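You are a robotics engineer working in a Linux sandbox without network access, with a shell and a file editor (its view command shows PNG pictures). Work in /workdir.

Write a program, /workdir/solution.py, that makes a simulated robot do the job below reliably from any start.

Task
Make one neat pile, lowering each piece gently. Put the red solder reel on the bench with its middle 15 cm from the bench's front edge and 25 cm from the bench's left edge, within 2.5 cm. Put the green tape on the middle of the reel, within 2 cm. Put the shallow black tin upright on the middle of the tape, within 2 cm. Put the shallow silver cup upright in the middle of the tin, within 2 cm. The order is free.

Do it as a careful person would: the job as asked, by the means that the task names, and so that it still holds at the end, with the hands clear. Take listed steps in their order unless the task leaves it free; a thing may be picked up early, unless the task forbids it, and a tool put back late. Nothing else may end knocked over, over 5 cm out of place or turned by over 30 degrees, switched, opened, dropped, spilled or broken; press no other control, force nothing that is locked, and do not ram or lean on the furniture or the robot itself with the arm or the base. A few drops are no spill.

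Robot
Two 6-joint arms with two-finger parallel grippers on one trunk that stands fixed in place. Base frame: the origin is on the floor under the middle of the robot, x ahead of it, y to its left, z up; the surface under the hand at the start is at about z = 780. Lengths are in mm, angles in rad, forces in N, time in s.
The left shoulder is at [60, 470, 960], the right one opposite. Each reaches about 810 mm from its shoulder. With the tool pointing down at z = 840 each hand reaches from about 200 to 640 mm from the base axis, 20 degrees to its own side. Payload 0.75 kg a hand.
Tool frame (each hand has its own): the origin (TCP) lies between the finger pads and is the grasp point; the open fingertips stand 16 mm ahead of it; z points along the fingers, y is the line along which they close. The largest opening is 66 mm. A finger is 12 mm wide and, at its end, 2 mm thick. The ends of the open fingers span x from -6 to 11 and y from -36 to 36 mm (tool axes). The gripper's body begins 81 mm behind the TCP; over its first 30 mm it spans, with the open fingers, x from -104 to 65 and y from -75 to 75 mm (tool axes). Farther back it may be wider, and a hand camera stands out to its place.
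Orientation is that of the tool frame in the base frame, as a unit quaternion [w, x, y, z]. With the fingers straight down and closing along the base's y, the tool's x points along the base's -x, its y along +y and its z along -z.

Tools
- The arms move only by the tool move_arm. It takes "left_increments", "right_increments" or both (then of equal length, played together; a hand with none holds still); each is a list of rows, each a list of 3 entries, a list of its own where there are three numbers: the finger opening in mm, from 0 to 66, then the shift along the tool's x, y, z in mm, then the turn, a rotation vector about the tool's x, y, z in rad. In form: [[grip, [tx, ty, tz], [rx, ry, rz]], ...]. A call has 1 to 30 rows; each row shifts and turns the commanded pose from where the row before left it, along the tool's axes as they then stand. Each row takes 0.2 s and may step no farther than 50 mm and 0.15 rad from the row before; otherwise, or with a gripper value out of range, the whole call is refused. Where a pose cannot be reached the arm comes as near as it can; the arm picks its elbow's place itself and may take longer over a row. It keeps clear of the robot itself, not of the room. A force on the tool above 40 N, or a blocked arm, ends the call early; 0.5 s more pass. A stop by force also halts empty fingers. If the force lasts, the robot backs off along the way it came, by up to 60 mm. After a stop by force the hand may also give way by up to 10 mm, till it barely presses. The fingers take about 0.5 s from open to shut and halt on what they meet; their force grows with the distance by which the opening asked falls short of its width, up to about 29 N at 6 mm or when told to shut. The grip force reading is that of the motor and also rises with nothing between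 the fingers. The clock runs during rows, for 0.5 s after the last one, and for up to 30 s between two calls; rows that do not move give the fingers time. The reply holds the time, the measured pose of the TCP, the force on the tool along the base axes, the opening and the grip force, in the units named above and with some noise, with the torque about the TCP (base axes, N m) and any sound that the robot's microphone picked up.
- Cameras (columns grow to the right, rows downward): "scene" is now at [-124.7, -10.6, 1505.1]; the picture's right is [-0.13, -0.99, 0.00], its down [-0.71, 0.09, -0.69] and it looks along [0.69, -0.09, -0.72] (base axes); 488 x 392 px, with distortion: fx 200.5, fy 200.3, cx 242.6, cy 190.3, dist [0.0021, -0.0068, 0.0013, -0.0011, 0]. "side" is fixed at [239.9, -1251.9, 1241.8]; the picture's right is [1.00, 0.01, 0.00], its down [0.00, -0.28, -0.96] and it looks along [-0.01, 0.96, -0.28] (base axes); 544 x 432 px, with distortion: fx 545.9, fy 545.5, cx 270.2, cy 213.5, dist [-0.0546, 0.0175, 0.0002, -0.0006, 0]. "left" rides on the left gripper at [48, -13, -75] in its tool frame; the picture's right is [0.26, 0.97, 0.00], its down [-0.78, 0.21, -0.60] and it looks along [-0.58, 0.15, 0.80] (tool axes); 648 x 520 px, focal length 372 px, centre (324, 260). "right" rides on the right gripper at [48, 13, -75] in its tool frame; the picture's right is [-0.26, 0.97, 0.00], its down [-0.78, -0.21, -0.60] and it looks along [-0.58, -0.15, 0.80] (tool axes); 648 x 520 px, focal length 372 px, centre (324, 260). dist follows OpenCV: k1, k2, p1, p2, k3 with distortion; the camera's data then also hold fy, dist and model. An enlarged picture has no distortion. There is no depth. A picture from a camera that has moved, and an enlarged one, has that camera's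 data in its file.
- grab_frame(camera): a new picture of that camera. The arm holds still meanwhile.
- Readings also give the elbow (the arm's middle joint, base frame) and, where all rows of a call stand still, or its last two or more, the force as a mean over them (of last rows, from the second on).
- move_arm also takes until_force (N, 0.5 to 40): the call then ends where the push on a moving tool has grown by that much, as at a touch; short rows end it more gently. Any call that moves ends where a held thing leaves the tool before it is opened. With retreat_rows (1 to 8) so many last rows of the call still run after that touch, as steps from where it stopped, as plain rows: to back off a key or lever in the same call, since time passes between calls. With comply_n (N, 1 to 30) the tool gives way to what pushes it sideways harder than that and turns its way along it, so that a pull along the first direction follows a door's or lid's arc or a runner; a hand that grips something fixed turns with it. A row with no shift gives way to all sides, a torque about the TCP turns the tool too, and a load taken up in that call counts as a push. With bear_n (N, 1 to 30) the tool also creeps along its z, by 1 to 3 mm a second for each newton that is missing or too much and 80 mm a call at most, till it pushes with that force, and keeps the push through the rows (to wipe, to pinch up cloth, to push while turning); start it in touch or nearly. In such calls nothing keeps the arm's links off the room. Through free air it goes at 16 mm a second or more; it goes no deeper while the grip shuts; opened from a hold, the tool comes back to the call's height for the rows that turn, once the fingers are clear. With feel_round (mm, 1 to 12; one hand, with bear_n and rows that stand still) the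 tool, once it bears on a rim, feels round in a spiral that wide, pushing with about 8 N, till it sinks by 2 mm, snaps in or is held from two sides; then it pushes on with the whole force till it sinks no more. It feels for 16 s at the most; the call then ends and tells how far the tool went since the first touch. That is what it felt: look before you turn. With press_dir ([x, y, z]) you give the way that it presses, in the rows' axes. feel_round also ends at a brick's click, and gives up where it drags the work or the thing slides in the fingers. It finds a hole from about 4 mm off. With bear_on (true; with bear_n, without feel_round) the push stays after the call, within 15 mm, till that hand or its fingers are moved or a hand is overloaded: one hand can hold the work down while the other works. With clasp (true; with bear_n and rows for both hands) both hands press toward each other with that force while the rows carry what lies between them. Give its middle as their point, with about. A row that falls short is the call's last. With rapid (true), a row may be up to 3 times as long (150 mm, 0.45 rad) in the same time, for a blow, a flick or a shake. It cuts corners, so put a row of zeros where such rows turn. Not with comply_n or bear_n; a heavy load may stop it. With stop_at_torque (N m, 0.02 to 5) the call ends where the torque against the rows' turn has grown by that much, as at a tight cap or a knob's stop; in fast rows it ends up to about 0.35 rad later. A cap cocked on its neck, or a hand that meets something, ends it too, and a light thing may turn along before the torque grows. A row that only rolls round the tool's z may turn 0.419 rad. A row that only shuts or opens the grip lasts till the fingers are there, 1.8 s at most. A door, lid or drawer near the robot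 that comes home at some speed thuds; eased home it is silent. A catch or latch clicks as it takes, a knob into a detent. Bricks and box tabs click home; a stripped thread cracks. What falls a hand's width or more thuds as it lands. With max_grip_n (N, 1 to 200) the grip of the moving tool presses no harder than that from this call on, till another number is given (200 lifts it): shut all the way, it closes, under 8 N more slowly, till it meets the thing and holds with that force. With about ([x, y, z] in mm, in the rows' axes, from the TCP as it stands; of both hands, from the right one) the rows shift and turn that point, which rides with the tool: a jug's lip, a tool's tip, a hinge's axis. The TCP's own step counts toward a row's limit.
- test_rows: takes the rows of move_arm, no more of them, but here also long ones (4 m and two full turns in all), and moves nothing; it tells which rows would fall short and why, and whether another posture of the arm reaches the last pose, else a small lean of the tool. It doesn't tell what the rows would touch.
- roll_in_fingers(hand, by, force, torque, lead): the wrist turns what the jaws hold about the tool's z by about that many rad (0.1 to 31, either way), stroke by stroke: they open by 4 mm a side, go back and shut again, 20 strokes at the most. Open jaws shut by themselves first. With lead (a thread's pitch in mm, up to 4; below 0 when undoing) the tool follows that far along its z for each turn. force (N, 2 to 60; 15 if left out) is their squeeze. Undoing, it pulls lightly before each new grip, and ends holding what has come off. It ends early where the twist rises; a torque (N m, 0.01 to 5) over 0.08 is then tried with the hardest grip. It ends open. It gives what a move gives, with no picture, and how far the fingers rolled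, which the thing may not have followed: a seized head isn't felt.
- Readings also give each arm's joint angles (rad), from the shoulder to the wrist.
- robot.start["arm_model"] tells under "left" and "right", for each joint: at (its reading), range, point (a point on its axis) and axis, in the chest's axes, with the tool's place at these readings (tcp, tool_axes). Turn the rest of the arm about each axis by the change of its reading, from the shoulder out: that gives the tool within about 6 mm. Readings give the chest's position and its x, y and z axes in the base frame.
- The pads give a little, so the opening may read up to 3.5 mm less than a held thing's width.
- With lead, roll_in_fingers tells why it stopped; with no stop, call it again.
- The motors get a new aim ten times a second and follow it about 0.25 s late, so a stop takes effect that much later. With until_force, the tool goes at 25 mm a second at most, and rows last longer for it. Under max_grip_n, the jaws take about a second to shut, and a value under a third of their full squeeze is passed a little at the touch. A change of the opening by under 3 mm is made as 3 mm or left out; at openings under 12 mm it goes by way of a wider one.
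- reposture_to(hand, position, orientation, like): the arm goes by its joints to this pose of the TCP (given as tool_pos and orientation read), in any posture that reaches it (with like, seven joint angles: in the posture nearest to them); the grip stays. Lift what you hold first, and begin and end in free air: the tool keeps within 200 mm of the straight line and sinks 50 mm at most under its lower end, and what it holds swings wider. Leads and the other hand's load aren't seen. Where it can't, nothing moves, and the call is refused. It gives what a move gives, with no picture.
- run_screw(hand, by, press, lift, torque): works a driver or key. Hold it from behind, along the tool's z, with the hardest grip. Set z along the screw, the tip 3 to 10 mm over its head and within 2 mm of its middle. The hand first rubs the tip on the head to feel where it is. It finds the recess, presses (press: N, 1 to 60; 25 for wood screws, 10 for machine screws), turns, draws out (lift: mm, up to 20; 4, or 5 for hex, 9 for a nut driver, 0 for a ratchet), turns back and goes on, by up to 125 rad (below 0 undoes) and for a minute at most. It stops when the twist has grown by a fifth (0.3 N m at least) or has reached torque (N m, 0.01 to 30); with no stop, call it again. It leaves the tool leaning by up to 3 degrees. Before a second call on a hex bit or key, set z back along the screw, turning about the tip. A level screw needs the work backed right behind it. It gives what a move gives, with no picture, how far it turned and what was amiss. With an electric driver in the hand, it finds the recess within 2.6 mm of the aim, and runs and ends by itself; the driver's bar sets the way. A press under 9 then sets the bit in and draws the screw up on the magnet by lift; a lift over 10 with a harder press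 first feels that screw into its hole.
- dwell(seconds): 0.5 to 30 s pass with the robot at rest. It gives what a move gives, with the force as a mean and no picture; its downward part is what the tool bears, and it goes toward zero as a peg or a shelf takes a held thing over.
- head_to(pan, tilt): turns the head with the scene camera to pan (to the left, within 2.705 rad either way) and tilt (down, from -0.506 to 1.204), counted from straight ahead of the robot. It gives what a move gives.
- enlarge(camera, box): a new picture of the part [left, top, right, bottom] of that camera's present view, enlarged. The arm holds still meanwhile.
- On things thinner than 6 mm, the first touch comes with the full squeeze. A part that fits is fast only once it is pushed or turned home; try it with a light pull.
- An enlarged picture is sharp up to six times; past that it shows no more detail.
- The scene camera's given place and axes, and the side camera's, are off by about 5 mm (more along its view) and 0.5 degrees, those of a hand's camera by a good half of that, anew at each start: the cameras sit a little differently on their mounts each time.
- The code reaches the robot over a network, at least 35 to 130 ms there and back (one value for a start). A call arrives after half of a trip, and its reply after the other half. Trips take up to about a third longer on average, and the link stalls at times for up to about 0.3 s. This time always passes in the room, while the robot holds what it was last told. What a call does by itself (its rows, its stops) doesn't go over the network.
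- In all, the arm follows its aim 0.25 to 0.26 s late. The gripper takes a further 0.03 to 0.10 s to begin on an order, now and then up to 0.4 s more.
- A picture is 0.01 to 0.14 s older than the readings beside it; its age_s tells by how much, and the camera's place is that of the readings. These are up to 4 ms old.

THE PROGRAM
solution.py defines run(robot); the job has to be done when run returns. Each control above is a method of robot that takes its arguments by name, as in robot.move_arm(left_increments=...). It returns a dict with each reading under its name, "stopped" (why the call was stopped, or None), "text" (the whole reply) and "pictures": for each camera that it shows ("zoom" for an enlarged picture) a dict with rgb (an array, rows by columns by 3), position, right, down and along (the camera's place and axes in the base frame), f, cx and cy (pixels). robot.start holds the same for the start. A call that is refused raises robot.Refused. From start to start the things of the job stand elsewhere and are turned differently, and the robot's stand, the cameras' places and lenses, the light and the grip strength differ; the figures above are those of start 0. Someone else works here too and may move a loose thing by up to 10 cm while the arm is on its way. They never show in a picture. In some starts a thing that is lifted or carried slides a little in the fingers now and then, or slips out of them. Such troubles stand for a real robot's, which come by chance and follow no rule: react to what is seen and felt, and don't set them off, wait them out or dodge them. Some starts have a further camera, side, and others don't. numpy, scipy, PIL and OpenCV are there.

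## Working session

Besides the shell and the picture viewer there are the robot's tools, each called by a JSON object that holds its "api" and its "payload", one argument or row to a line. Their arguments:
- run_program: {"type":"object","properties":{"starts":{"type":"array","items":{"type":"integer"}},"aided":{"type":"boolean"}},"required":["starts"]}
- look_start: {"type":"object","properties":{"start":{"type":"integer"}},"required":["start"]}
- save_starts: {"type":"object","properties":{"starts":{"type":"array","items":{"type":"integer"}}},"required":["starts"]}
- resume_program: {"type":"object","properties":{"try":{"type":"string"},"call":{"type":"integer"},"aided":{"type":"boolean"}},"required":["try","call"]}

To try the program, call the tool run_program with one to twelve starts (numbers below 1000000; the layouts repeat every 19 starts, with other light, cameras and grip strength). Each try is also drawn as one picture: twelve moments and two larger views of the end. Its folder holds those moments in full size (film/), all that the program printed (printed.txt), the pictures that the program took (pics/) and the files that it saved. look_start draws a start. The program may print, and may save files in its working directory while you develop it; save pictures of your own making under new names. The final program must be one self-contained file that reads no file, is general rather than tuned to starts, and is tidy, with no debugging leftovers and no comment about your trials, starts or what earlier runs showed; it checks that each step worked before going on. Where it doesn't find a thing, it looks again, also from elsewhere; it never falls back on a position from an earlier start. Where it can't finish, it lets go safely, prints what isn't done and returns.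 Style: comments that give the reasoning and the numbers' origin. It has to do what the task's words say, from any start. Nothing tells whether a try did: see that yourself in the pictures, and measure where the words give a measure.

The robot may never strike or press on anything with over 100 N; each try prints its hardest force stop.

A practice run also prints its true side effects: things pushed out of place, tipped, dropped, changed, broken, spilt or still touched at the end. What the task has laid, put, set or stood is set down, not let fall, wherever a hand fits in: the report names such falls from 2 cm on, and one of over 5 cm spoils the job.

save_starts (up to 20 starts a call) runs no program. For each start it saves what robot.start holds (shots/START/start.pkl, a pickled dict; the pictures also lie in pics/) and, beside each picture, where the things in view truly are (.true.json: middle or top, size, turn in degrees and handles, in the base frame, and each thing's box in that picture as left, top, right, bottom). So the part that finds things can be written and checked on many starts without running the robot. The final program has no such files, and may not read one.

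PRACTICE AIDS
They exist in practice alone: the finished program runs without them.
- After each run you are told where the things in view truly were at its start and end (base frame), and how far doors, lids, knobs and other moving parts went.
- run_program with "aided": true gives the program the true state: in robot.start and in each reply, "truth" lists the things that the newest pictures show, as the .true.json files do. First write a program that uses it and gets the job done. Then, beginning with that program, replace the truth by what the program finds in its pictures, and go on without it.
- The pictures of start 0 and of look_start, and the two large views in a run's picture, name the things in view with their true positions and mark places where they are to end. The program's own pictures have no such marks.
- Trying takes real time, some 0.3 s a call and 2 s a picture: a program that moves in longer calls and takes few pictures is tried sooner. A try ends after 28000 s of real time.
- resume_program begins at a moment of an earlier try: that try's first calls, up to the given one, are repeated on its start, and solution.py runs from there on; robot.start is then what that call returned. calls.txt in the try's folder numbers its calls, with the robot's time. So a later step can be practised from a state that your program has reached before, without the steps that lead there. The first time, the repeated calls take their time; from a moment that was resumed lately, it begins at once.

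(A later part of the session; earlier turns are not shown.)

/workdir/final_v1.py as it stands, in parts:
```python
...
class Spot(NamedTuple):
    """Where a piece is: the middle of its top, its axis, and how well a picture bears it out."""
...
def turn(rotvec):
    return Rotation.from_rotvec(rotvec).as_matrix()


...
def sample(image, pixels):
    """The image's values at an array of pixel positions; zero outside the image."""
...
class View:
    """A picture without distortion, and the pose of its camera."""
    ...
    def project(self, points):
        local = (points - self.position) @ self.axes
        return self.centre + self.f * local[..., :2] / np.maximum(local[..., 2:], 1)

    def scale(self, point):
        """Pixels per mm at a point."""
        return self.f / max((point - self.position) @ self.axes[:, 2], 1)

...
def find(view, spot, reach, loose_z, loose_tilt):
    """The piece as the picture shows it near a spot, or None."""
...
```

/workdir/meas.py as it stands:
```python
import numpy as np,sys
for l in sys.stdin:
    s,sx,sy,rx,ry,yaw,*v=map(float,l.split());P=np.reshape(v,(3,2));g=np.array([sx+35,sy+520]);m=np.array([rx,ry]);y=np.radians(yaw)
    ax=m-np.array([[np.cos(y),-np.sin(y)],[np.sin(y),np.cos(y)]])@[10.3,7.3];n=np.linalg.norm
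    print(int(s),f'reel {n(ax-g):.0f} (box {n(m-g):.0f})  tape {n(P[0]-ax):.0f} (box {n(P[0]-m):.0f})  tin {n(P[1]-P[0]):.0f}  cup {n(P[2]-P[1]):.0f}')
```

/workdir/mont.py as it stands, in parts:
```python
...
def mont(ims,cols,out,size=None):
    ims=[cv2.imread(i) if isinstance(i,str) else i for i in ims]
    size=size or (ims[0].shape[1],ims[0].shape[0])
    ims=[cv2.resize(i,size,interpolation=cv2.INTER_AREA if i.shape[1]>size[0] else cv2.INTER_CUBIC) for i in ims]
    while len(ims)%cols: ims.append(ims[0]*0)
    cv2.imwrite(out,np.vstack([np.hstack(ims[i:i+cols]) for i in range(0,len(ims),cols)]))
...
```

{"api": "run_program", "payload": {
  "starts": [110,111,112,113,114,115,116,117,118]
}}

```text
start 110: the program ran to its end; ended at 300 s after 197 calls; force stops 0; side effects: none; picture: runs/018_start110/film.png
truly, at the start (base frame, mm): reel of solder wire middle [369.0, 169.0, 794.0], turned -94.0 degrees; bench front strip top [315.0, -500.0, 780.0], turned -90.0 degrees; insulating tape middle [246.0, 99.0, 789.0], turned 96.0 degrees; black parts tin middle [381.0, -142.0, 791.0], turned -109.0 degrees; tip cleaner cup middle [261.0, -167.0, 791.0], turned 19.0 degrees; sponge middle [460.0, 190.0, 796.0]; dusting brush middle [487.0, -10.0, 788.0], turned -89.0 degrees; pliers middle [497.0, -239.0, 788.0], turned -106.0 degrees; mug middle [625.0, 205.0, 827.0], turned 110.0 degrees; blown glass fuse middle [620.0, 50.0, 783.0], turned -50.0 degrees; flux brush middle [585.0, -250.0, 788.0], turned -77.0 degrees; glass fuse middle [616.0, 0.0, 783.0], turned -70.0 degrees; bulged brown capacitor middle [648.0, 94.0, 789.0], turned -130.0 degrees; block battery middle [635.0, -115.0, 804.0], turned -55.0 degrees; ceramic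 fuse middle [612.0, -50.0, 783.0], turned -90.0 degrees; dark blue capacitor middle [642.0, -6.0, 788.0], turned 25.0 degrees
truly, at the end (base frame, mm): reel of solder wire middle [355.0, 6.0, 794.0], turned -107.0 degrees; bench front strip top [315.0, -500.0, 780.0], turned -90.0 degrees; insulating tape middle [352.0, 17.0, 817.0], turned 61.0 degrees; black parts tin middle [348.0, 18.0, 838.0], turned -91.0 degrees; tip cleaner cup middle [347.0, 19.0, 842.0], turned 68.0 degrees; white penlight cell middle [498.0, -482.0, 787.0], turned -138.0 degrees; green penlight cell middle [490.0, -420.0, 787.0], turned -66.0 degrees; sponge middle [460.0, 190.0, 796.0]; cross screwdriver middle [575.0, -465.0, 795.0], turned -107.0 degrees; green timing board middle [530.0, -660.0, 785.0], turned -90.0 degrees; pliers middle [497.0, -239.0, 788.0], turned -106.0 degrees; mug middle [625.0, 205.0, 827.0], turned 110.0 degrees; cement resistor middle [500.0, -770.0, 784.0], turned -20.0 degrees; flux brush middle [585.0, -250.0, 788.0], turned -77.0 degrees; desk fan vanes middle [728.0, -300.0, 1045.0], turned to 0.0 degrees (shut 0.0, open 180.0)
truly, parts that move: desk fan vanes turns from 0 (shut) to 180 (open) degrees: 0 at the start, 0 to 0 on the way, 0 at the end; top drawer chest drawer slides from 0 (shut) to 315 (open) mm: 0 at the start, 0 to 0 on the way, 0 at the end; second drawer chest drawer slides from 0 (shut) to 315 (open) mm: 0 at the start, 0 to 0 on the way, 0 at the end
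The pile stands at its place.

start 111: the program ran to its end; ended at 297 s after 201 calls; force stops 0; side effects: none; picture: runs/018_start111/film.png
truly, at the start (base frame, mm): reel of solder wire middle [400.0, 11.0, 794.0], turned -85.0 degrees; bench front strip top [365.0, -600.0, 780.0], turned -90.0 degrees; insulating tape middle [284.0, 53.0, 789.0], turned 167.0 degrees; black parts tin middle [423.0, -231.0, 791.0], turned -176.0 degrees; tip cleaner cup middle [301.0, -125.0, 791.0], turned -178.0 degrees; pliers middle [547.0, -339.0, 788.0], turned -106.0 degrees; sponge middle [510.0, 90.0, 796.0]; flux brush middle [635.0, -350.0, 788.0], turned -77.0 degrees; green penlight cell middle [540.0, -520.0, 787.0], turned -66.0 degrees; dusting brush middle [537.0, -110.0, 788.0], turned -89.0 degrees; block battery middle [685.0, -215.0, 804.0], turned -55.0 degrees; desk fan vanes middle [778.0, -400.0, 1045.0], turned to 0.0 degrees (shut 0.0, open 180.0); white penlight cell middle [548.0, -582.0, 787.0], turned -138.0 degrees; cross screwdriver middle [625.0, -565.0, 795.0], turned -107.0 degrees; desk fan speed dial middle [750.0, -400.0, 827.0], turned to 0.0 degrees (shut 0.0, open 120.0); ceramic fuse middle [662.0, -150.0, 783.0], turned -90.0 degrees
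truly, at the end (base frame, mm): reel of solder wire middle [402.0, -91.0, 794.0], turned -95.0 degrees; bench front strip top [365.0, -600.0, 780.0], turned -90.0 degrees; insulating tape middle [400.0, -84.0, 817.0], turned 151.0 degrees; black parts tin middle [399.0, -81.0, 838.0], turned -158.0 degrees; tip cleaner cup middle [399.0, -81.0, 842.0], turned 179.0 degrees; green penlight cell middle [540.0, -520.0, 787.0], turned -66.0 degrees; white penlight cell middle [548.0, -582.0, 787.0], turned -138.0 degrees; pliers middle [547.0, -339.0, 788.0], turned -106.0 degrees; sponge middle [510.0, 90.0, 796.0]; cross screwdriver middle [625.0, -565.0, 795.0], turned -107.0 degrees; flux brush middle [635.0, -350.0, 788.0], turned -77.0 degrees; green timing board middle [580.0, -760.0, 785.0], turned -90.0 degrees
truly, parts that move: desk fan vanes turns from 0 (shut) to 180 (open) degrees: 0 at the start, 0 to 0 on the way, 0 at the end; desk fan speed dial turns from 0 (shut) to 120 (open) degrees: 0 at the start, 0 to 0 on the way, 0 at the end; top drawer chest drawer slides from 0 (shut) to 315 (open) mm: 0 at the start, 0 to 0 on the way, 0 at the end
The pile stands at its place.

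start 112: the program ran to its end; ended at 296 s after 203 calls; force stops 0; side effects: none; picture: runs/018_start112/film.png
truly, at the start (base frame, mm): reel of solder wire middle [377.0, 60.0, 794.0], turned -90.0 degrees; bench front strip top [315.0, -550.0, 780.0], turned -90.0 degrees; insulating tape middle [255.0, 102.0, 789.0], turned -137.0 degrees; black parts tin middle [384.0, -263.0, 791.0], turned 32.0 degrees; tip cleaner cup middle [268.0, -188.0, 791.0], turned -148.0 degrees; pliers middle [497.0, -289.0, 788.0], turned -106.0 degrees; sponge middle [460.0, 140.0, 796.0]; dusting brush middle [487.0, -60.0, 788.0], turned -89.0 degrees; flux brush middle [585.0, -300.0, 788.0], turned -77.0 degrees; block battery middle [635.0, -165.0, 804.0], turned -55.0 degrees; ceramic fuse middle [612.0, -100.0, 783.0], turned -90.0 degrees; desk fan vanes middle [728.0, -350.0, 1045.0], turned to 0.0 degrees (shut 0.0, open 180.0); green penlight cell middle [490.0, -470.0, 787.0], turned -66.0 degrees; big black capacitor middle [652.0, -94.0, 791.0], turned -70.0 degrees; glass fuse middle [616.0, -50.0, 783.0], turned -70.0 degrees; desk fan speed dial middle [700.0, -350.0, 827.0], turned to 0.0 degrees (shut 0.0, open 120.0)
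truly, at the end (base frame, mm): reel of solder wire middle [353.0, -40.0, 794.0], turned -98.0 degrees; bench front strip top [315.0, -550.0, 780.0], turned -90.0 degrees; insulating tape middle [348.0, -35.0, 817.0], turned -179.0 degrees; black parts tin middle [347.0, -33.0, 838.0], turned 57.0 degrees; tip cleaner cup middle [345.0, -33.0, 842.0], turned -120.0 degrees; green penlight cell middle [490.0, -470.0, 787.0], turned -66.0 degrees; white penlight cell middle [498.0, -532.0, 787.0], turned -138.0 degrees; sponge middle [460.0, 140.0, 796.0]; cross screwdriver middle [575.0, -515.0, 795.0], turned -107.0 degrees; pliers middle [497.0, -289.0, 788.0], turned -106.0 degrees; green timing board middle [530.0, -710.0, 785.0], turned -90.0 degrees; flux brush middle [585.0, -300.0, 788.0], turned -77.0 degrees; mug middle [625.0, 155.0, 827.0], turned 110.0 degrees; desk fan vanes middle [728.0, -350.0, 1045.0], turned to 0.0 degrees (shut 0.0, open 180.0); desk fan speed dial middle [700.0, -350.0, 827.0], turned to 0.0 degrees (shut 0.0, open 120.0)
truly, parts that move: desk fan vanes turns from 0 (shut) to 180 (open) degrees: 0 at the start, 0 to 0 on the way, 0 at the end; desk fan speed dial turns from 0 (shut) to 120 (open) degrees: 0 at the start, 0 to 0 on the way, 0 at the end; top drawer chest drawer slides from 0 (shut) to 315 (open) mm: 0 at the start, 0 to 0 on the way, 0 at the end
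The pile stands at its place.

start 113: the program ran to its end; ended at 309 s after 205 calls; force stops 0; side effects: none; picture: runs/018_start113/film.png
truly, at the start (base frame, mm): reel of solder wire middle [398.0, 24.0, 794.0], turned -159.0 degrees; bench front strip top [315.0, -550.0, 780.0], turned -90.0 degrees; insulating tape middle [269.0, 118.0, 789.0], turned -87.0 degrees; black parts tin middle [400.0, -222.0, 791.0], turned 177.0 degrees; tip cleaner cup middle [240.0, -195.0, 791.0], turned 26.0 degrees; pliers middle [497.0, -289.0, 788.0], turned -106.0 degrees; sponge middle [460.0, 140.0, 796.0]; flux brush middle [585.0, -300.0, 788.0], turned -77.0 degrees; dusting brush middle [487.0, -60.0, 788.0], turned -89.0 degrees; block battery middle [635.0, -165.0, 804.0], turned -55.0 degrees; green penlight cell middle [490.0, -470.0, 787.0], turned -66.0 degrees; desk fan vanes middle [728.0, -350.0, 1045.0], turned to 0.0 degrees (shut 0.0, open 180.0); mug middle [625.0, 155.0, 827.0], turned 110.0 degrees; big black capacitor middle [652.0, -94.0, 791.0], turned -70.0 degrees; desk fan speed dial middle [700.0, -350.0, 827.0], turned to 0.0 degrees (shut 0.0, open 120.0); glass fuse middle [616.0, -50.0, 783.0], turned -70.0 degrees
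truly, at the end (base frame, mm): reel of solder wire middle [340.0, -36.0, 794.0], turned -151.0 degrees; bench front strip top [315.0, -550.0, 780.0], turned -90.0 degrees; insulating tape middle [346.0, -27.0, 817.0], turned -110.0 degrees; black parts tin middle [341.0, -23.0, 838.0], turned -163.0 degrees; tip cleaner cup middle [342.0, -25.0, 842.0], turned 72.0 degrees; green penlight cell middle [490.0, -470.0, 787.0], turned -66.0 degrees; white penlight cell middle [498.0, -532.0, 787.0], turned -138.0 degrees; sponge middle [460.0, 140.0, 796.0]; cross screwdriver middle [575.0, -515.0, 795.0], turned -107.0 degrees; pliers middle [497.0, -289.0, 788.0], turned -106.0 degrees; green timing board middle [530.0, -710.0, 785.0], turned -90.0 degrees; flux brush middle [585.0, -300.0, 788.0], turned -77.0 degrees; mug middle [625.0, 155.0, 827.0], turned 110.0 degrees; desk fan vanes middle [728.0, -350.0, 1045.0], turned to 0.0 degrees (shut 0.0, open 180.0); desk fan speed dial middle [700.0, -350.0, 827.0], turned to 0.0 degrees (shut 0.0, open 120.0); cement resistor middle [500.0, -820.0, 784.0], turned -20.0 degrees
truly, parts that move: desk fan vanes turns from 0 (shut) to 180 (open) degrees: 0 at the start, 0 to 0 on the way, 0 at the end; desk fan speed dial turns from 0 (shut) to 120 (open) degrees: 0 at the start, 0 to 0 on the way, 0 at the end; top drawer chest drawer slides from 0 (shut) to 315 (open) mm: 0 at the start, 0 to 0 on the way, 0 at the end; second drawer chest drawer slides from 0 (shut) to 315 (open) mm: 0 at the start, 0 to 0 on the way, 0 at the end
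Starting over with the reel: the reel is not where it was seen.
The pile stands at its place.

start 114: the program ran to its end; ended at 397 s after 267 calls; force stops 0; side effects: none; picture: runs/018_start114/film.png
truly, at the start (base frame, mm): reel of solder wire middle [356.0, 24.0, 794.0], turned 8.0 degrees; bench front strip top [315.0, -600.0, 780.0], turned -90.0 degrees; insulating tape middle [244.0, 44.0, 789.0], turned -100.0 degrees; black parts tin middle [340.0, -335.0, 791.0], turned -73.0 degrees; tip cleaner cup middle [238.0, -255.0, 791.0], turned 58.0 degrees; sponge middle [460.0, 90.0, 796.0]; dusting brush middle [487.0, -110.0, 788.0], turned -89.0 degrees; mug middle [625.0, 105.0, 827.0], turned 110.0 degrees; pliers middle [497.0, -339.0, 788.0], turned -106.0 degrees; blown glass fuse middle [620.0, -50.0, 783.0], turned -50.0 degrees; glass fuse middle [616.0, -100.0, 783.0], turned -70.0 degrees; bulged brown capacitor middle [648.0, -6.0, 789.0], turned -130.0 degrees; dark blue capacitor middle [642.0, -105.0, 788.0], turned 25.0 degrees; green penlight cell middle [490.0, -520.0, 787.0], turned -66.0 degrees; small blue capacitor middle [657.0, -74.0, 786.0], turned -30.0 degrees; big black capacitor middle [652.0, -144.0, 791.0], turned -70.0 degrees
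truly, at the end (base frame, mm): reel of solder wire middle [362.0, -75.0, 794.0], turned 1.0 degrees; bench front strip top [315.0, -600.0, 780.0], turned -90.0 degrees; insulating tape middle [353.0, -80.0, 817.0], turned -120.0 degrees; black parts tin middle [352.0, -79.0, 838.0], turned -48.0 degrees; tip cleaner cup middle [352.0, -78.0, 842.0], turned 125.0 degrees; green penlight cell middle [490.0, -520.0, 787.0], turned -66.0 degrees; white penlight cell middle [498.0, -582.0, 787.0], turned -138.0 degrees; pliers middle [497.0, -339.0, 788.0], turned -106.0 degrees; cross screwdriver middle [575.0, -565.0, 795.0], turned -107.0 degrees; sponge middle [460.0, 90.0, 796.0]; flux brush middle [585.0, -350.0, 788.0], turned -77.0 degrees; desk fan vanes middle [728.0, -400.0, 1045.0], turned to 0.0 degrees (shut 0.0, open 180.0); green timing board middle [530.0, -760.0, 785.0], turned -90.0 degrees; desk fan speed dial middle [700.0, -400.0, 827.0], turned to 0.0 degrees (shut 0.0, open 120.0); mug middle [625.0, 105.0, 827.0], turned 110.0 degrees
truly, parts that move: desk fan vanes turns from 0 (shut) to 180 (open) degrees: 0 at the start, 0 to 0 on the way, 0 at the end; desk fan speed dial turns from 0 (shut) to 120 (open) degrees: 0 at the start, 0 to 0 on the way, 0 at the end; top drawer chest drawer slides from 0 (shut) to 315 (open) mm: 0 at the start, 0 to 0 on the way, 0 at the end; second drawer chest drawer slides from 0 (shut) to 315 (open) mm: 0 at the start, 0 to 0 on the way, 0 at the end
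Starting over with the cup: the right arm stopped in row 8 (right hand): the held thing left the tool; the commanded pose is now the measured one.
Starting over with the cup: the right arm stopped in row 12 (right hand): the held thing left the tool; the commanded pose is now the measured one.
The pile stands at its place.

start 115: the program ran to its end; ended at 282 s after 190 calls; force stops 0; side effects: none; picture: runs/018_start115/film.png
truly, at the start (base frame, mm): reel of solder wire middle [402.0, 79.0, 794.0], turned -113.0 degrees; bench front strip top [365.0, -550.0, 780.0], turned -90.0 degrees; insulating tape middle [282.0, 75.0, 789.0], turned -11.0 degrees; black parts tin middle [387.0, -193.0, 791.0], turned 90.0 degrees; tip cleaner cup middle [280.0, -41.0, 791.0], turned -66.0 degrees; sponge middle [510.0, 140.0, 796.0]; dusting brush middle [537.0, -60.0, 788.0], turned -89.0 degrees; pliers middle [547.0, -289.0, 788.0], turned -106.0 degrees; ceramic fuse middle [662.0, -100.0, 783.0], turned -90.0 degrees; mug middle [675.0, 155.0, 827.0], turned 110.0 degrees; flux brush middle [635.0, -300.0, 788.0], turned -77.0 degrees; glass fuse middle [666.0, -50.0, 783.0], turned -70.0 degrees; block battery middle [685.0, -165.0, 804.0], turned -55.0 degrees; blown glass fuse middle [670.0, 0.0, 783.0], turned -50.0 degrees; dark blue capacitor middle [692.0, -55.0, 788.0], turned 25.0 degrees; big black capacitor middle [702.0, -94.0, 791.0], turned -70.0 degrees
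truly, at the end (base frame, mm): reel of solder wire middle [396.0, -43.0, 794.0], turned -121.0 degrees; bench front strip top [365.0, -550.0, 780.0], turned -90.0 degrees; insulating tape middle [394.0, -34.0, 817.0], turned -23.0 degrees; black parts tin middle [394.0, -33.0, 838.0], turned 104.0 degrees; tip cleaner cup middle [392.0, -33.0, 842.0], turned -50.0 degrees; green penlight cell middle [540.0, -470.0, 787.0], turned -66.0 degrees; white penlight cell middle [548.0, -532.0, 787.0], turned -138.0 degrees; sponge middle [510.0, 140.0, 796.0]; pliers middle [547.0, -289.0, 788.0], turned -106.0 degrees; cross screwdriver middle [625.0, -515.0, 795.0], turned -107.0 degrees; green timing board middle [580.0, -710.0, 785.0], turned -90.0 degrees; flux brush middle [635.0, -300.0, 788.0], turned -77.0 degrees; mug middle [675.0, 155.0, 827.0], turned 110.0 degrees
truly, parts that move: top drawer chest drawer slides from 0 (shut) to 315 (open) mm: 0 at the start, 0 to 0 on the way, 0 at the end; second drawer chest drawer slides from 0 (shut) to 315 (open) mm: 0 at the start, 0 to 0 on the way, 0 at the end
The pile stands at its place.

start 116: the program ran to its end; ended at 288 s after 183 calls; force stops 0; side effects: none; picture: runs/018_start116/film.png
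truly, at the start (base frame, mm): reel of solder wire middle [377.0, 110.0, 794.0], turned -90.0 degrees; bench front strip top [315.0, -500.0, 780.0], turned -90.0 degrees; insulating tape middle [284.0, 144.0, 789.0], turned 57.0 degrees; black parts tin middle [357.0, -184.0, 791.0], turned -130.0 degrees; tip cleaner cup middle [251.0, -126.0, 791.0], turned -63.0 degrees; pliers middle [497.0, -239.0, 788.0], turned -106.0 degrees; dusting brush middle [487.0, -10.0, 788.0], turned -89.0 degrees; sponge middle [460.0, 190.0, 796.0]; flux brush middle [585.0, -250.0, 788.0], turned -77.0 degrees; block battery middle [635.0, -115.0, 804.0], turned -55.0 degrees; ceramic fuse middle [612.0, -50.0, 783.0], turned -90.0 degrees; glass fuse middle [616.0, 0.0, 783.0], turned -70.0 degrees; green penlight cell middle [490.0, -420.0, 787.0], turned -66.0 degrees; big black capacitor middle [652.0, -44.0, 791.0], turned -70.0 degrees; dark blue capacitor middle [642.0, -5.0, 788.0], turned 25.0 degrees; mug middle [625.0, 205.0, 827.0], turned 110.0 degrees
truly, at the end (base frame, mm): reel of solder wire middle [356.0, 7.0, 794.0], turned -99.0 degrees; bench front strip top [315.0, -500.0, 780.0], turned -90.0 degrees; insulating tape middle [351.0, 17.0, 817.0], turned 55.0 degrees; black parts tin middle [351.0, 16.0, 838.0], turned -118.0 degrees; tip cleaner cup middle [350.0, 15.0, 842.0], turned -20.0 degrees; white penlight cell middle [498.0, -482.0, 787.0], turned -138.0 degrees; green penlight cell middle [490.0, -420.0, 787.0], turned -66.0 degrees; sponge middle [460.0, 190.0, 796.0]; cross screwdriver middle [575.0, -465.0, 795.0], turned -107.0 degrees; green timing board middle [530.0, -660.0, 785.0], turned -90.0 degrees; pliers middle [497.0, -239.0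, 788.0], turned -106.0 degrees; mug middle [625.0, 205.0, 827.0], turned 110.0 degrees; cement resistor middle [500.0, -770.0, 784.0], turned -20.0 degrees; flux brush middle [585.0, -250.0, 788.0], turned -77.0 degrees; desk fan vanes middle [728.0, -300.0, 1045.0], turned to 0.0 degrees (shut 0.0, open 180.0)
truly, parts that move: desk fan vanes turns from 0 (shut) to 180 (open) degrees: 0 at the start, 0 to 0 on the way, 0 at the end
The pile stands at its place.

start 117: the program ran to its end; ended at 290 s after 189 calls; force stops 0; side effects: none; picture: runs/018_start117/film.png
truly, at the start (base frame, mm): reel of solder wire middle [427.0, 60.0, 794.0], turned -90.0 degrees; bench front strip top [365.0, -550.0, 780.0], turned -90.0 degrees; insulating tape middle [297.0, 94.0, 789.0], turned 147.0 degrees; black parts tin middle [439.0, -221.0, 791.0], turned 10.0 degrees; tip cleaner cup middle [337.0, -264.0, 791.0], turned 3.0 degrees; sponge middle [510.0, 140.0, 796.0]; dusting brush middle [537.0, -60.0, 788.0], turned -89.0 degrees; pliers middle [547.0, -289.0, 788.0], turned -106.0 degrees; flux brush middle [635.0, -300.0, 788.0], turned -77.0 degrees; mug middle [675.0, 155.0, 827.0], turned 110.0 degrees; blown glass fuse middle [670.0, 0.0, 783.0], turned -50.0 degrees; green penlight cell middle [540.0, -470.0, 787.0], turned -66.0 degrees; glass fuse middle [666.0, -50.0, 783.0], turned -70.0 degrees; block battery middle [685.0, -165.0, 804.0], turned -55.0 degrees; bulged brown capacitor middle [698.0, 44.0, 789.0], turned -130.0 degrees; ceramic fuse middle [662.0, -100.0, 783.0], turned -90.0 degrees
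truly, at the end (base frame, mm): reel of solder wire middle [399.0, -41.0, 794.0], turned -99.0 degrees; bench front strip top [365.0, -550.0, 780.0], turned -90.0 degrees; insulating tape middle [395.0, -31.0, 817.0], turned 156.0 degrees; black parts tin middle [396.0, -31.0, 838.0], turned 26.0 degrees; tip cleaner cup middle [397.0, -31.0, 842.0], turned 19.0 degrees; green penlight cell middle [540.0, -470.0, 787.0], turned -66.0 degrees; white penlight cell middle [548.0, -532.0, 787.0], turned -138.0 degrees; sponge middle [510.0, 140.0, 796.0]; pliers middle [547.0, -289.0, 788.0], turned -106.0 degrees; cross screwdriver middle [625.0, -515.0, 795.0], turned -107.0 degrees; green timing board middle [580.0, -710.0, 785.0], turned -90.0 degrees; flux brush middle [635.0, -300.0, 788.0], turned -77.0 degrees; mug middle [675.0, 155.0, 827.0], turned 110.0 degrees
truly, parts that move: desk fan vanes turns from 0 (shut) to 180 (open) degrees: 0 at the start, 0 to 0 on the way, 0 at the end; top drawer chest drawer slides from 0 (shut) to 315 (open) mm: 0 at the start, 0 to 0 on the way, 0 at the end
The pile stands at its place.

start 118: the program ran to its end; ended at 301 s after 192 calls; force stops 0; side effects: none; picture: runs/018_start118/film.png
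truly, at the start (base frame, mm): reel of solder wire middle [377.0, 60.0, 794.0], turned -90.0 degrees; bench front strip top [315.0, -550.0, 780.0], turned -90.0 degrees; insulating tape middle [273.0, 115.0, 789.0], turned 52.0 degrees; black parts tin middle [370.0, -207.0, 791.0], turned 22.0 degrees; tip cleaner cup middle [265.0, -102.0, 791.0], turned 92.0 degrees; pliers middle [497.0, -289.0, 788.0], turned -106.0 degrees; sponge middle [460.0, 140.0, 796.0]; flux brush middle [585.0, -300.0, 788.0], turned -77.0 degrees; green penlight cell middle [490.0, -470.0, 787.0], turned -66.0 degrees; dusting brush middle [487.0, -60.0, 788.0], turned -89.0 degrees; block battery middle [635.0, -165.0, 804.0], turned -55.0 degrees; desk fan vanes middle [728.0, -350.0, 1045.0], turned to 0.0 degrees (shut 0.0, open 180.0); desk fan speed dial middle [700.0, -350.0, 827.0], turned to 0.0 degrees (shut 0.0, open 120.0); white penlight cell middle [498.0, -532.0, 787.0], turned -138.0 degrees; ceramic fuse middle [612.0, -100.0, 783.0], turned -90.0 degrees; cross screwdriver middle [575.0, -515.0, 795.0], turned -107.0 degrees
truly, at the end (base frame, mm): reel of solder wire middle [358.0, -41.0, 794.0], turned -98.0 degrees; bench front strip top [315.0, -550.0, 780.0], turned -90.0 degrees; insulating tape middle [352.0, -32.0, 817.0], turned 31.0 degrees; black parts tin middle [351.0, -32.0, 838.0], turned 37.0 degrees; tip cleaner cup middle [350.0, -33.0, 842.0], turned 112.0 degrees; green penlight cell middle [490.0, -470.0, 787.0], turned -66.0 degrees; white penlight cell middle [498.0, -532.0, 787.0], turned -138.0 degrees; sponge middle [460.0, 140.0, 796.0]; cross screwdriver middle [575.0, -515.0, 795.0], turned -107.0 degrees; pliers middle [497.0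, -289.0, 788.0], turned -106.0 degrees; green timing board middle [530.0, -710.0, 785.0], turned -90.0 degrees; flux brush middle [585.0, -300.0, 788.0], turned -77.0 degrees; mug middle [625.0, 155.0, 827.0], turned 110.0 degrees; desk fan vanes middle [728.0, -350.0, 1045.0], turned to 0.0 degrees (shut 0.0, open 180.0); desk fan speed dial middle [700.0, -350.0, 827.0], turned to 0.0 degrees (shut 0.0, open 120.0); cement resistor middle [500.0, -820.0, 784.0], turned -20.0 degrees
truly, parts that move: desk fan vanes turns from 0 (shut) to 180 (open) degrees: 0 at the start, 0 to 0 on the way, 0 at the end; desk fan speed dial turns from 0 (shut) to 120 (open) degrees: 0 at the start, 0 to 0 on the way, 0 at the end
The pile stands at its place.
```

```bash
cd /workdir && python3 meas.py <<E
110 315 -500 355 6 -107 352 17 348 18 347 19
111 365 -600 402 -91 -95 400 -84 399 -81 399 -81
112 315 -550 353 -40 -98 348 -35 347 -33 345 -33
113 315 -550 340 -36 -151 346 -27 341 -23 342 -25
114 315 -600 362 -75 1 353 -80 352 -79 352 -78
115 365 -550 396 -43 -121 394 -34 394 -33 392 -33
116 315 -500 356 7 -99 351 17 351 16 350 15
117 365 -550 399 -41 -99 395 -31 396 -31 397 -31
118 315 -550 358 -41 -98 352 -32 351 -32 350 -33
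E
cat runs/018_start114/printed.txt; grep -n -i "left the tool\|thud\|sound" runs/018_start114/calls.txt | head
```

```text
110 reel 2 (box 15)  tape 1 (box 11)  tin 4  cup 1
111 reel 4 (box 11)  tape 6 (box 7)  tin 3  cup 0
112 reel 3 (box 10)  tape 6 (box 7)  tin 2  cup 2
113 reel 7 (box 12)  tape 2 (box 11)  tin 6  cup 2
114 reel 3 (box 13)  tape 3 (box 10)  tin 1  cup 1
115 reel 5 (box 14)  tape 4 (box 9)  tin 1  cup 2
116 reel 2 (box 14)  tape 1 (box 11)  tin 1  cup 1
117 reel 7 (box 11)  tape 2 (box 11)  tin 1  cup 1
118 reel 2 (box 14)  tape 2 (box 11)  tin 1  cup 1
Starting over with the cup: the right arm stopped in row 8 (right hand): the held thing left the tool; the commanded pose is now the measured one.
Starting over with the cup: the right arm stopped in row 12 (right hand): the held thing left the tool; the commanded pose is now the measured one.
The pile stands at its place.
```

View /workdir/runs/018_start114/film.png

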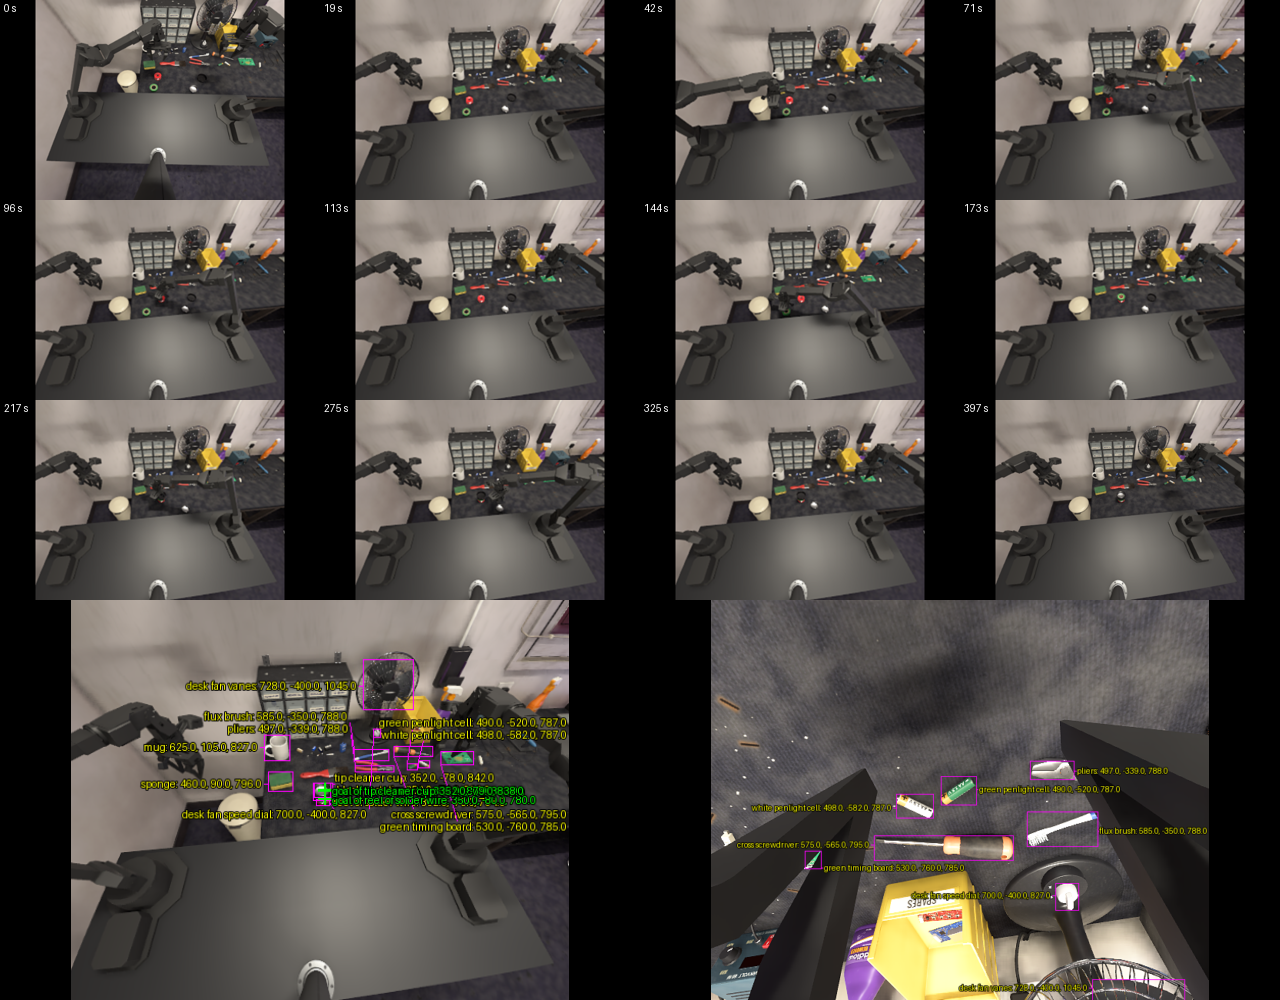

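```bash
cd /workdir && ls runs/ | tail -40 && ls runs/018_start114/pics | head -60 && cat runs/018_start114/pics/$(ls runs/018_start114/pics | grep zoom.json | head -1) && head -30 runs/018_start114/calls.txt | cut -c1-160 && cat mont.py && cat chk.py | head -50
```

```text
011_start21
011_start27
011_start4
012_start15
012_start19
012_start4
013_start15
013_start19
013_start29
013_start30
014_start38
014_start39
014_start41
014_start42
014_start44
014_start45
015_start38
015_start39
015_start41
015_start42
016_start100
016_start101
016_start102
016_start103
016_start104
016_start105
016_start106
016_start107
016_start108
016_start109
017_start107
018_start110
018_start111
018_start112
018_start113
018_start114
018_start115
018_start116
018_start117
018_start118
000_left.json
000_left.png
000_right.json
000_right.png
000_scene.json
000_scene.png
000_side.json
000_side.png
002_scene.json
002_scene.png
003_left.json
003_left.png
005_left.json
005_left.png
008_left.json
008_left.png
009_right.json
009_right.png
011_right.json
011_right.png
014_right.json
014_right.png
015_zoom.json
015_zoom.png
016_zoom.json
016_zoom.png
017_zoom.json
017_zoom.png
018_zoom.json
018_zoom.png
019_zoom.json
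019_zoom.png
021_zoom.json
021_zoom.png
022_zoom.json
022_zoom.png
025_right.json
025_right.png
030_left.json
030_left.png
035_right.json
035_right.png
038_zoom.json
038_zoom.png
039_zoom.json
039_zoom.png
040_zoom.json
040_zoom.png
041_zoom.json
041_zoom.png
042_zoom.json
042_zoom.png
046_right.json
046_right.png
048_right.json
048_right.png
050_right.json
050_right.png
053_right.json
053_right.png
{"position": [-132.7, -7.3, 1493.4], "right": [-0.0978, -0.9952, 0.0], "down": [-0.8101, 0.0796, -0.5809], "along": [0.5781, -0.0568, -0.814], "f": 510.6, "cx": 243.7, "cy": 202.0, "age_s": 0.121}1 1.3 s head_to
2 1.4 s grab_frame
3 1.5 s grab_frame
4 5.1 s move_arm
5 5.2 s grab_frame
6 7.5 s move_arm
7 7.6 s grab_frame
8 8.7 s grab_frame
9 11.2 s move_arm
10 11.2 s grab_frame
11 13.5 s move_arm
12 13.6 s grab_frame
13 14.4 s enlarge
14 15.1 s enlarge
15 16.3 s enlarge
16 17.8 s enlarge
17 19.2 s enlarge
18 20.9 s enlarge
19 22.5 s enlarge
20 29.8 s move_arm
21 29.9 s grab_frame
22 36.3 s move_arm
23 41.9 s move_arm
24 42.0 s grab_frame
25 47.3 s move_arm
26 54.3 s move_arm
27 54.4 s grab_frame
28 60.8 s move_arm
29 62.1 s enlarge
30 62.4 s enlarge
import sys,cv2,numpy as np
def mont(ims,cols,out,size=None):
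    ims=[cv2.imread(i) if isinstance(i,str) else i for i in ims]
    size=size or (ims[0].shape[1],ims[0].shape[0])
    ims=[cv2.resize(i,size,interpolation=cv2.INTER_AREA if i.shape[1]>size[0] else cv2.INTER_CUBIC) for i in ims]
    while len(ims)%cols: ims.append(ims[0]*0)
    cv2.imwrite(out,np.vstack([np.hstack(ims[i:i+cols]) for i in range(0,len(ims),cols)]))
if __name__=='__main__':
    mont(sys.argv[3:],int(sys.argv[2]),sys.argv[1])
import sys,glob,pickle,numpy as np,re
NAMES = {'reel': 'reel of solder wire', 'tape': 'insulating tape', 'tin': 'black parts tin', 'cup': 'tip cleaner cup'}
for run in sorted(glob.glob(f'runs/{sys.argv[1]}_*')):
    T={}
    for e in pickle.load(open(run+'/log.pkl','rb')):
        if e[0]=='call': T.update({t['name']:t for t in e[4].get('truth',[])})
    N=open(run+'/notes.txt').read().splitlines()
    txt=''
    if T:
        P={k:np.array(T[v]['centre'],float) for k,v in NAMES.items()};y=np.radians(T[NAMES['reel']]['yaw'])
        P['reel'][:2]-=np.array([[np.cos(y),-np.sin(y)],[np.sin(y),np.cos(y)]])@[10.3,7.3]
        g=np.array(T['bench front strip']['top'][:2])+[35,520]
        txt=f"reel {np.round(P['reel'][:2]-g)} "+' '.join(f"{a} {np.linalg.norm(P[a][:2]-P[b][:2]):.0f}/{P[a][2]:.0f}" for a,b in (('tape','reel'),('tin','tape'),('cup','tin')))
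    print(run[5:],txt,'moves',''.join(l.split()[2][:3]+l.split()[3][0].upper()+' ' for l in N if ' MOVE ' in l),'fronts',[l.split('] front ')[1].split(' ',2)[2].replace(' true','').split(', ')[0]+'|'+l.split()[-1] for l in N if '] front ' in l])
    for l in N:
        if 'SETBACK' in l or '!!' in l: print('    ',l[:160])
```

```bash
cd /workdir && cat > tail1.py <<'E'
import glob,json,cv2,numpy as np,pickle
import final_v1 as S
from mont import mont
TR={100:None}
T={110:(369,169,-94),111:(400,11,-85),112:(377,60,-90),113:(398,24,-159),114:(356,24,8),115:(402,79,-113),116:(377,110,-90),117:(427,60,-90),118:(377,60,-90)}
def load(f):
    d=json.load(open(f));d['rgb']=cv2.imread(f[:-5]+'.png')[...,::-1];return S.View(d)
ims=[];ims2=[]
for s,(x,y,yaw) in T.items():
    a=np.radians(yaw);Rz=S.turn(a*S.UP);ax=np.array([x,y,808.])-Rz@[10.3,7.3,0]
    best=None
    for f in sorted(glob.glob(f'runs/018_start{s}/pics/0[12]*_zoom.json')):
        v=load(f)
        if v.f<1000: continue
        sp=S.find(v,S.Spot(S.REEL,ax),25,5,0.02)
        if sp: best=(v,sp);break
    if not best: print(s,'none');continue
    v,sp=best;print(s,f,v.f,v.scale(sp.top),sp.fit)
    g=np.mgrid[-80:80:0.6,-80:80:0.6,0:1].transpose(1,2,3,0)[:,:,0]
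    im=S.sample(v.rgb,v.project(sp.top+(g@Rz.T)-6*S.UP))
    ims.append(np.clip(im[...,::-1]*1.5,0,255).astype(np.uint8))
    for f in sorted(glob.glob(f'runs/018_start{s}/pics/04*_right.json')+glob.glob(f'runs/018_start{s}/pics/04*_left.json'))[:1]:
        ims2.append(cv2.imread(f[:-5]+'.png'))
mont(ims,5,'pics/tail_head.png');mont(ims2,3,'pics/tail_hand.png',(432,347))
E
python3 tail1.py
```

```text
110 runs/018_start110/pics/018_zoom.json 1259.2 1.524985994650455 0.8823522891985721
111 runs/018_start111/pics/016_zoom.json 1231.6 1.4436997756276004 0.8618594866569969
112 runs/018_start112/pics/018_zoom.json 1264.1 1.512232384609633 0.8436766389198259
113 runs/018_start113/pics/018_zoom.json 1285.3 1.5090312458220125 0.8313439733950495
114 runs/018_start114/pics/018_zoom.json 1249.9 1.507632936639623 0.9000791748383657
115 runs/018_start115/pics/016_zoom.json 1295.4 1.5197675160857784 0.8431779060268313
116 runs/018_start116/pics/019_zoom.json 1308.3 1.555525492188779 0.8819963668416742
117 runs/018_start117/pics/018_zoom.json 1321.2 1.51773853297439 0.868592182601585
118 runs/018_start118/pics/016_zoom.json 1204.3 1.4216509703338238 0.9300988638144048
```

View /workdir/pics/tail_head.png

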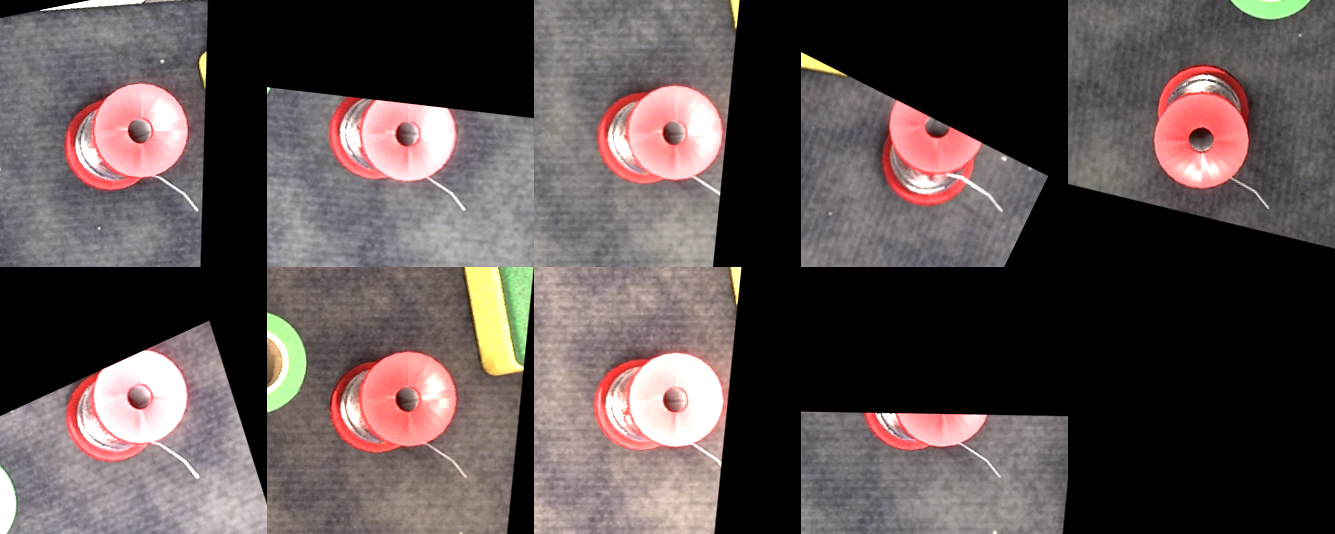

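View /workdir/pics/tail_hand.png

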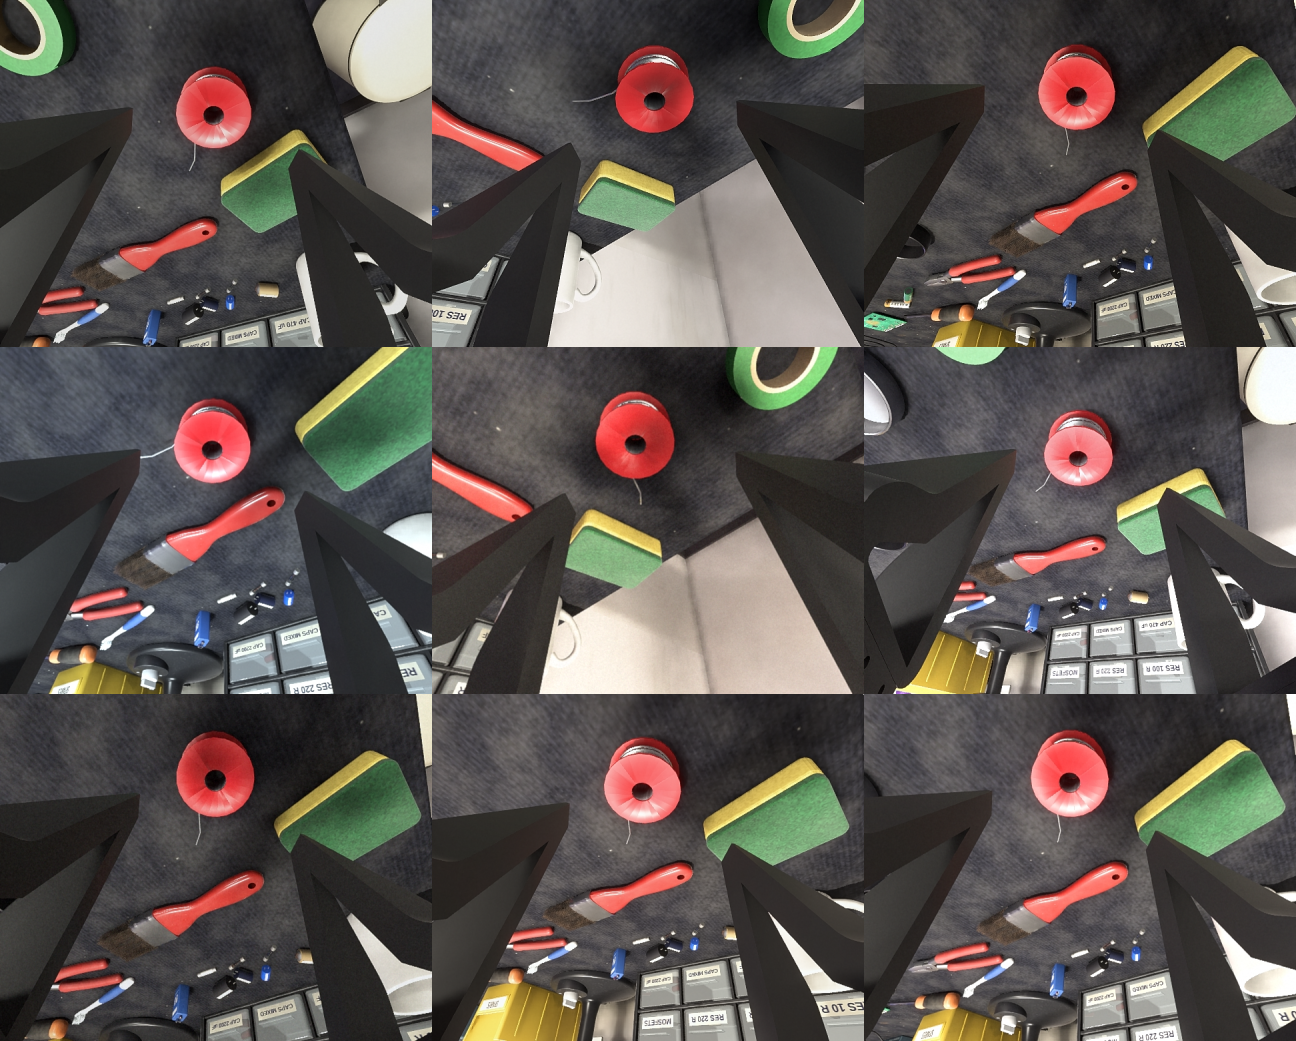

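```bash
cd /workdir && cat dev.py | head -80; ls src; ls runs/*/log.pkl | wc -l; ls runs/018_start110; grep -n "DEV" src/*.py | cut -c1-170
```

```text
# ---- development wrapper
import pickle, time, traceback
np.set_printoptions(suppress=True, linewidth=200, precision=1)
LOG, TRUTH, NOTES = [], {}, []
NAMES = {'reel': 'reel of solder wire', 'tape': 'insulating tape', 'tin': 'black parts tin', 'cup': 'tip cleaner cup'}
STATE = {'n': 0, 't': 0}
def note(*a):
    NOTES.append(f"[{STATE['n']}|{STATE['t']:.0f}s] " + ' '.join(str(round(x, 2) if isinstance(x, float) else x) for x in a))
def truth(shape):
    t = TRUTH.get(NAMES[shape.name])
    if t is None: return np.zeros(3)
    c = np.array(t['centre'], float); c[2] = t['foot_top_z'][0]
    if shape is REEL: c -= turn([0, 0, np.radians(t['yaw'])]) @ [10.3, 7.3, 0]
    return c
def tilt(s): return round(float(np.degrees(np.arccos(min(1, s.axis[2])))), 1)
def true_goal():
    t = TRUTH.get('bench front strip')
    return (t['top'][0] + 35, t['top'][1] + 520) if t else (0, 0)
class Spy:
    def __init__(s, robot):
        s.robot = robot; s.start = robot.start; s.Refused = robot.Refused
        TRUTH.update({t['name']: t for t in robot.start.get('truth', [])})
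    def __getattr__(s, name):
        def call(**kw):
            r = getattr(s.robot, name)(**kw)
            STATE['n'] += 1; STATE['t'] = r.get('t', STATE['t'])
            TRUTH.update({t['name']: t for t in r.get('truth', [])})
            LOG.append(('call', STATE['n'], name, kw, {k: v for k, v in r.items() if k != 'pictures'}))
            if r.get('stopped') or 'sound' in r.get('text', '') or 'heard' in r.get('text', ''): note('!!', r.get('stopped'), {k: v for k, v in r.items() if 'sound' in k or 'heard' in k})
            return r
        return call
_find, _run, _edge = find, run, straight_edges
def pack(v):
    return dict(png=cv2.imencode('.png', v.rgb.astype(np.uint8))[1], free=cv2.imencode('.png', (v.free * 255).astype(np.uint8))[1], position=v.position.copy(), axes=v.axes.copy(), f=v.f, centre=v.centre)
def plain(s): return s and (s.shape.name, s.top.copy(), s.axis.copy())
def find(view, spot, *a, **k):
    r = _find(view, spot, *a, **k)
    score = r and r.fit
    LOG.append(('find', STATE['n'], pack(view), plain(spot), a, k, plain(r), score))
    return r
def straight_edges(view, *a):
    r = _edge(view, *a); LOG.append(('edge', STATE['n'], pack(view), a, [tuple(x) for x in r])); return r
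def run(robot):
    t0 = time.process_time()
    try: _run(Spy(robot))
    except Exception: print(traceback.format_exc()[-900:])
    note('cpu', time.process_time() - t0)
    open('notes.txt', 'w').write('\n'.join(NOTES) + '\n')
    pickle.dump(LOG, open('log.pkl', 'wb'))
1_base.py
2_vision.py
3_arm.py
4_head.py
5_job.py
60
calls.txt
film
film.png
pics
printed.txt
solution.py
src/3_arm.py:165:        note('  settle', attempt, self.tip - tip)  #DEV
src/4_head.py:74:            note('survey', spot.shape.name, self.spots[spot.shape].top, 'dz', round(spot.top[2] - self.spots[spot.shape].top[2]), 'tilt', tilt(spot), 'fi
src/5_job.py:72:        note('  sight', spot.shape.name, seen.top - spot.top, 'tilt', tilt(seen), 'fit', seen.fit)  #DEV
src/5_job.py:98:        note('  at grasp', arm.to_hand(spot).top, 'offset', self.offset)  #DEV
src/5_job.py:102:        note('  shut', arm.opening, self.held.top)  #DEV
src/5_job.py:135:        note('  held', self.held.top, self.held.axis * 57.3, self.arm.opening, 'fit', seen.fit, 'true', truth(self.shape))  #DEV
src/5_job.py:173:            self.shape is CUP and self.arm.look()  #DEV
src/5_job.py:174:            note('  lower', aim, self.foot - foot, 'true', truth(self.shape))  #DEV
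src/5_job.py:194:            note('  miss', tin.top - self.foot, tin.fit, 'true', truth(TIN) - truth(CUP))  #DEV
src/5_job.py:209:            arm.look()  #DEV
src/5_job.py:210:            note('  rolled', gap, self.foot - foot, 'true', truth(CUP), 'tin', truth(TIN))  #DEV
src/5_job.py:225:            note('  let go', arm.opening, arm.tip - tip, along and along.fit, left and left.fit, left and left.top - stays.top, 'true', truth(self.shape)
src/5_job.py:302:                note(arm.side, 'mount', arm.mount)  #DEV
src/5_job.py:321:        note('left', [e and (round(e.distance), round(e.fit, 2)) for e in edges])  #DEV
src/5_job.py:343:        note('front', spot.shape.name, arm.side, edge and (round(edge.distance), round(edge.distance + spot.top @ front), round(edge.fit, 2)), 'true', tr
src/5_job.py:378:        note('goal', self.goal, left * 57.3, 'true', true_goal())  #DEV
src/5_job.py:452:        note('MOVE', way.shape.name, way.arm.side, 'swivel', way.swivel, 'lean', round(np.arccos(min(1, -way.end_axes[2, 2])), 1), 'side', way.side, 'cos
src/5_job.py:461:            note('SETBACK', setback, 'true', truth(transfer.shape))  #DEV
src/5_job.py:482:                note('SETBACK', setback)  #DEV
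```

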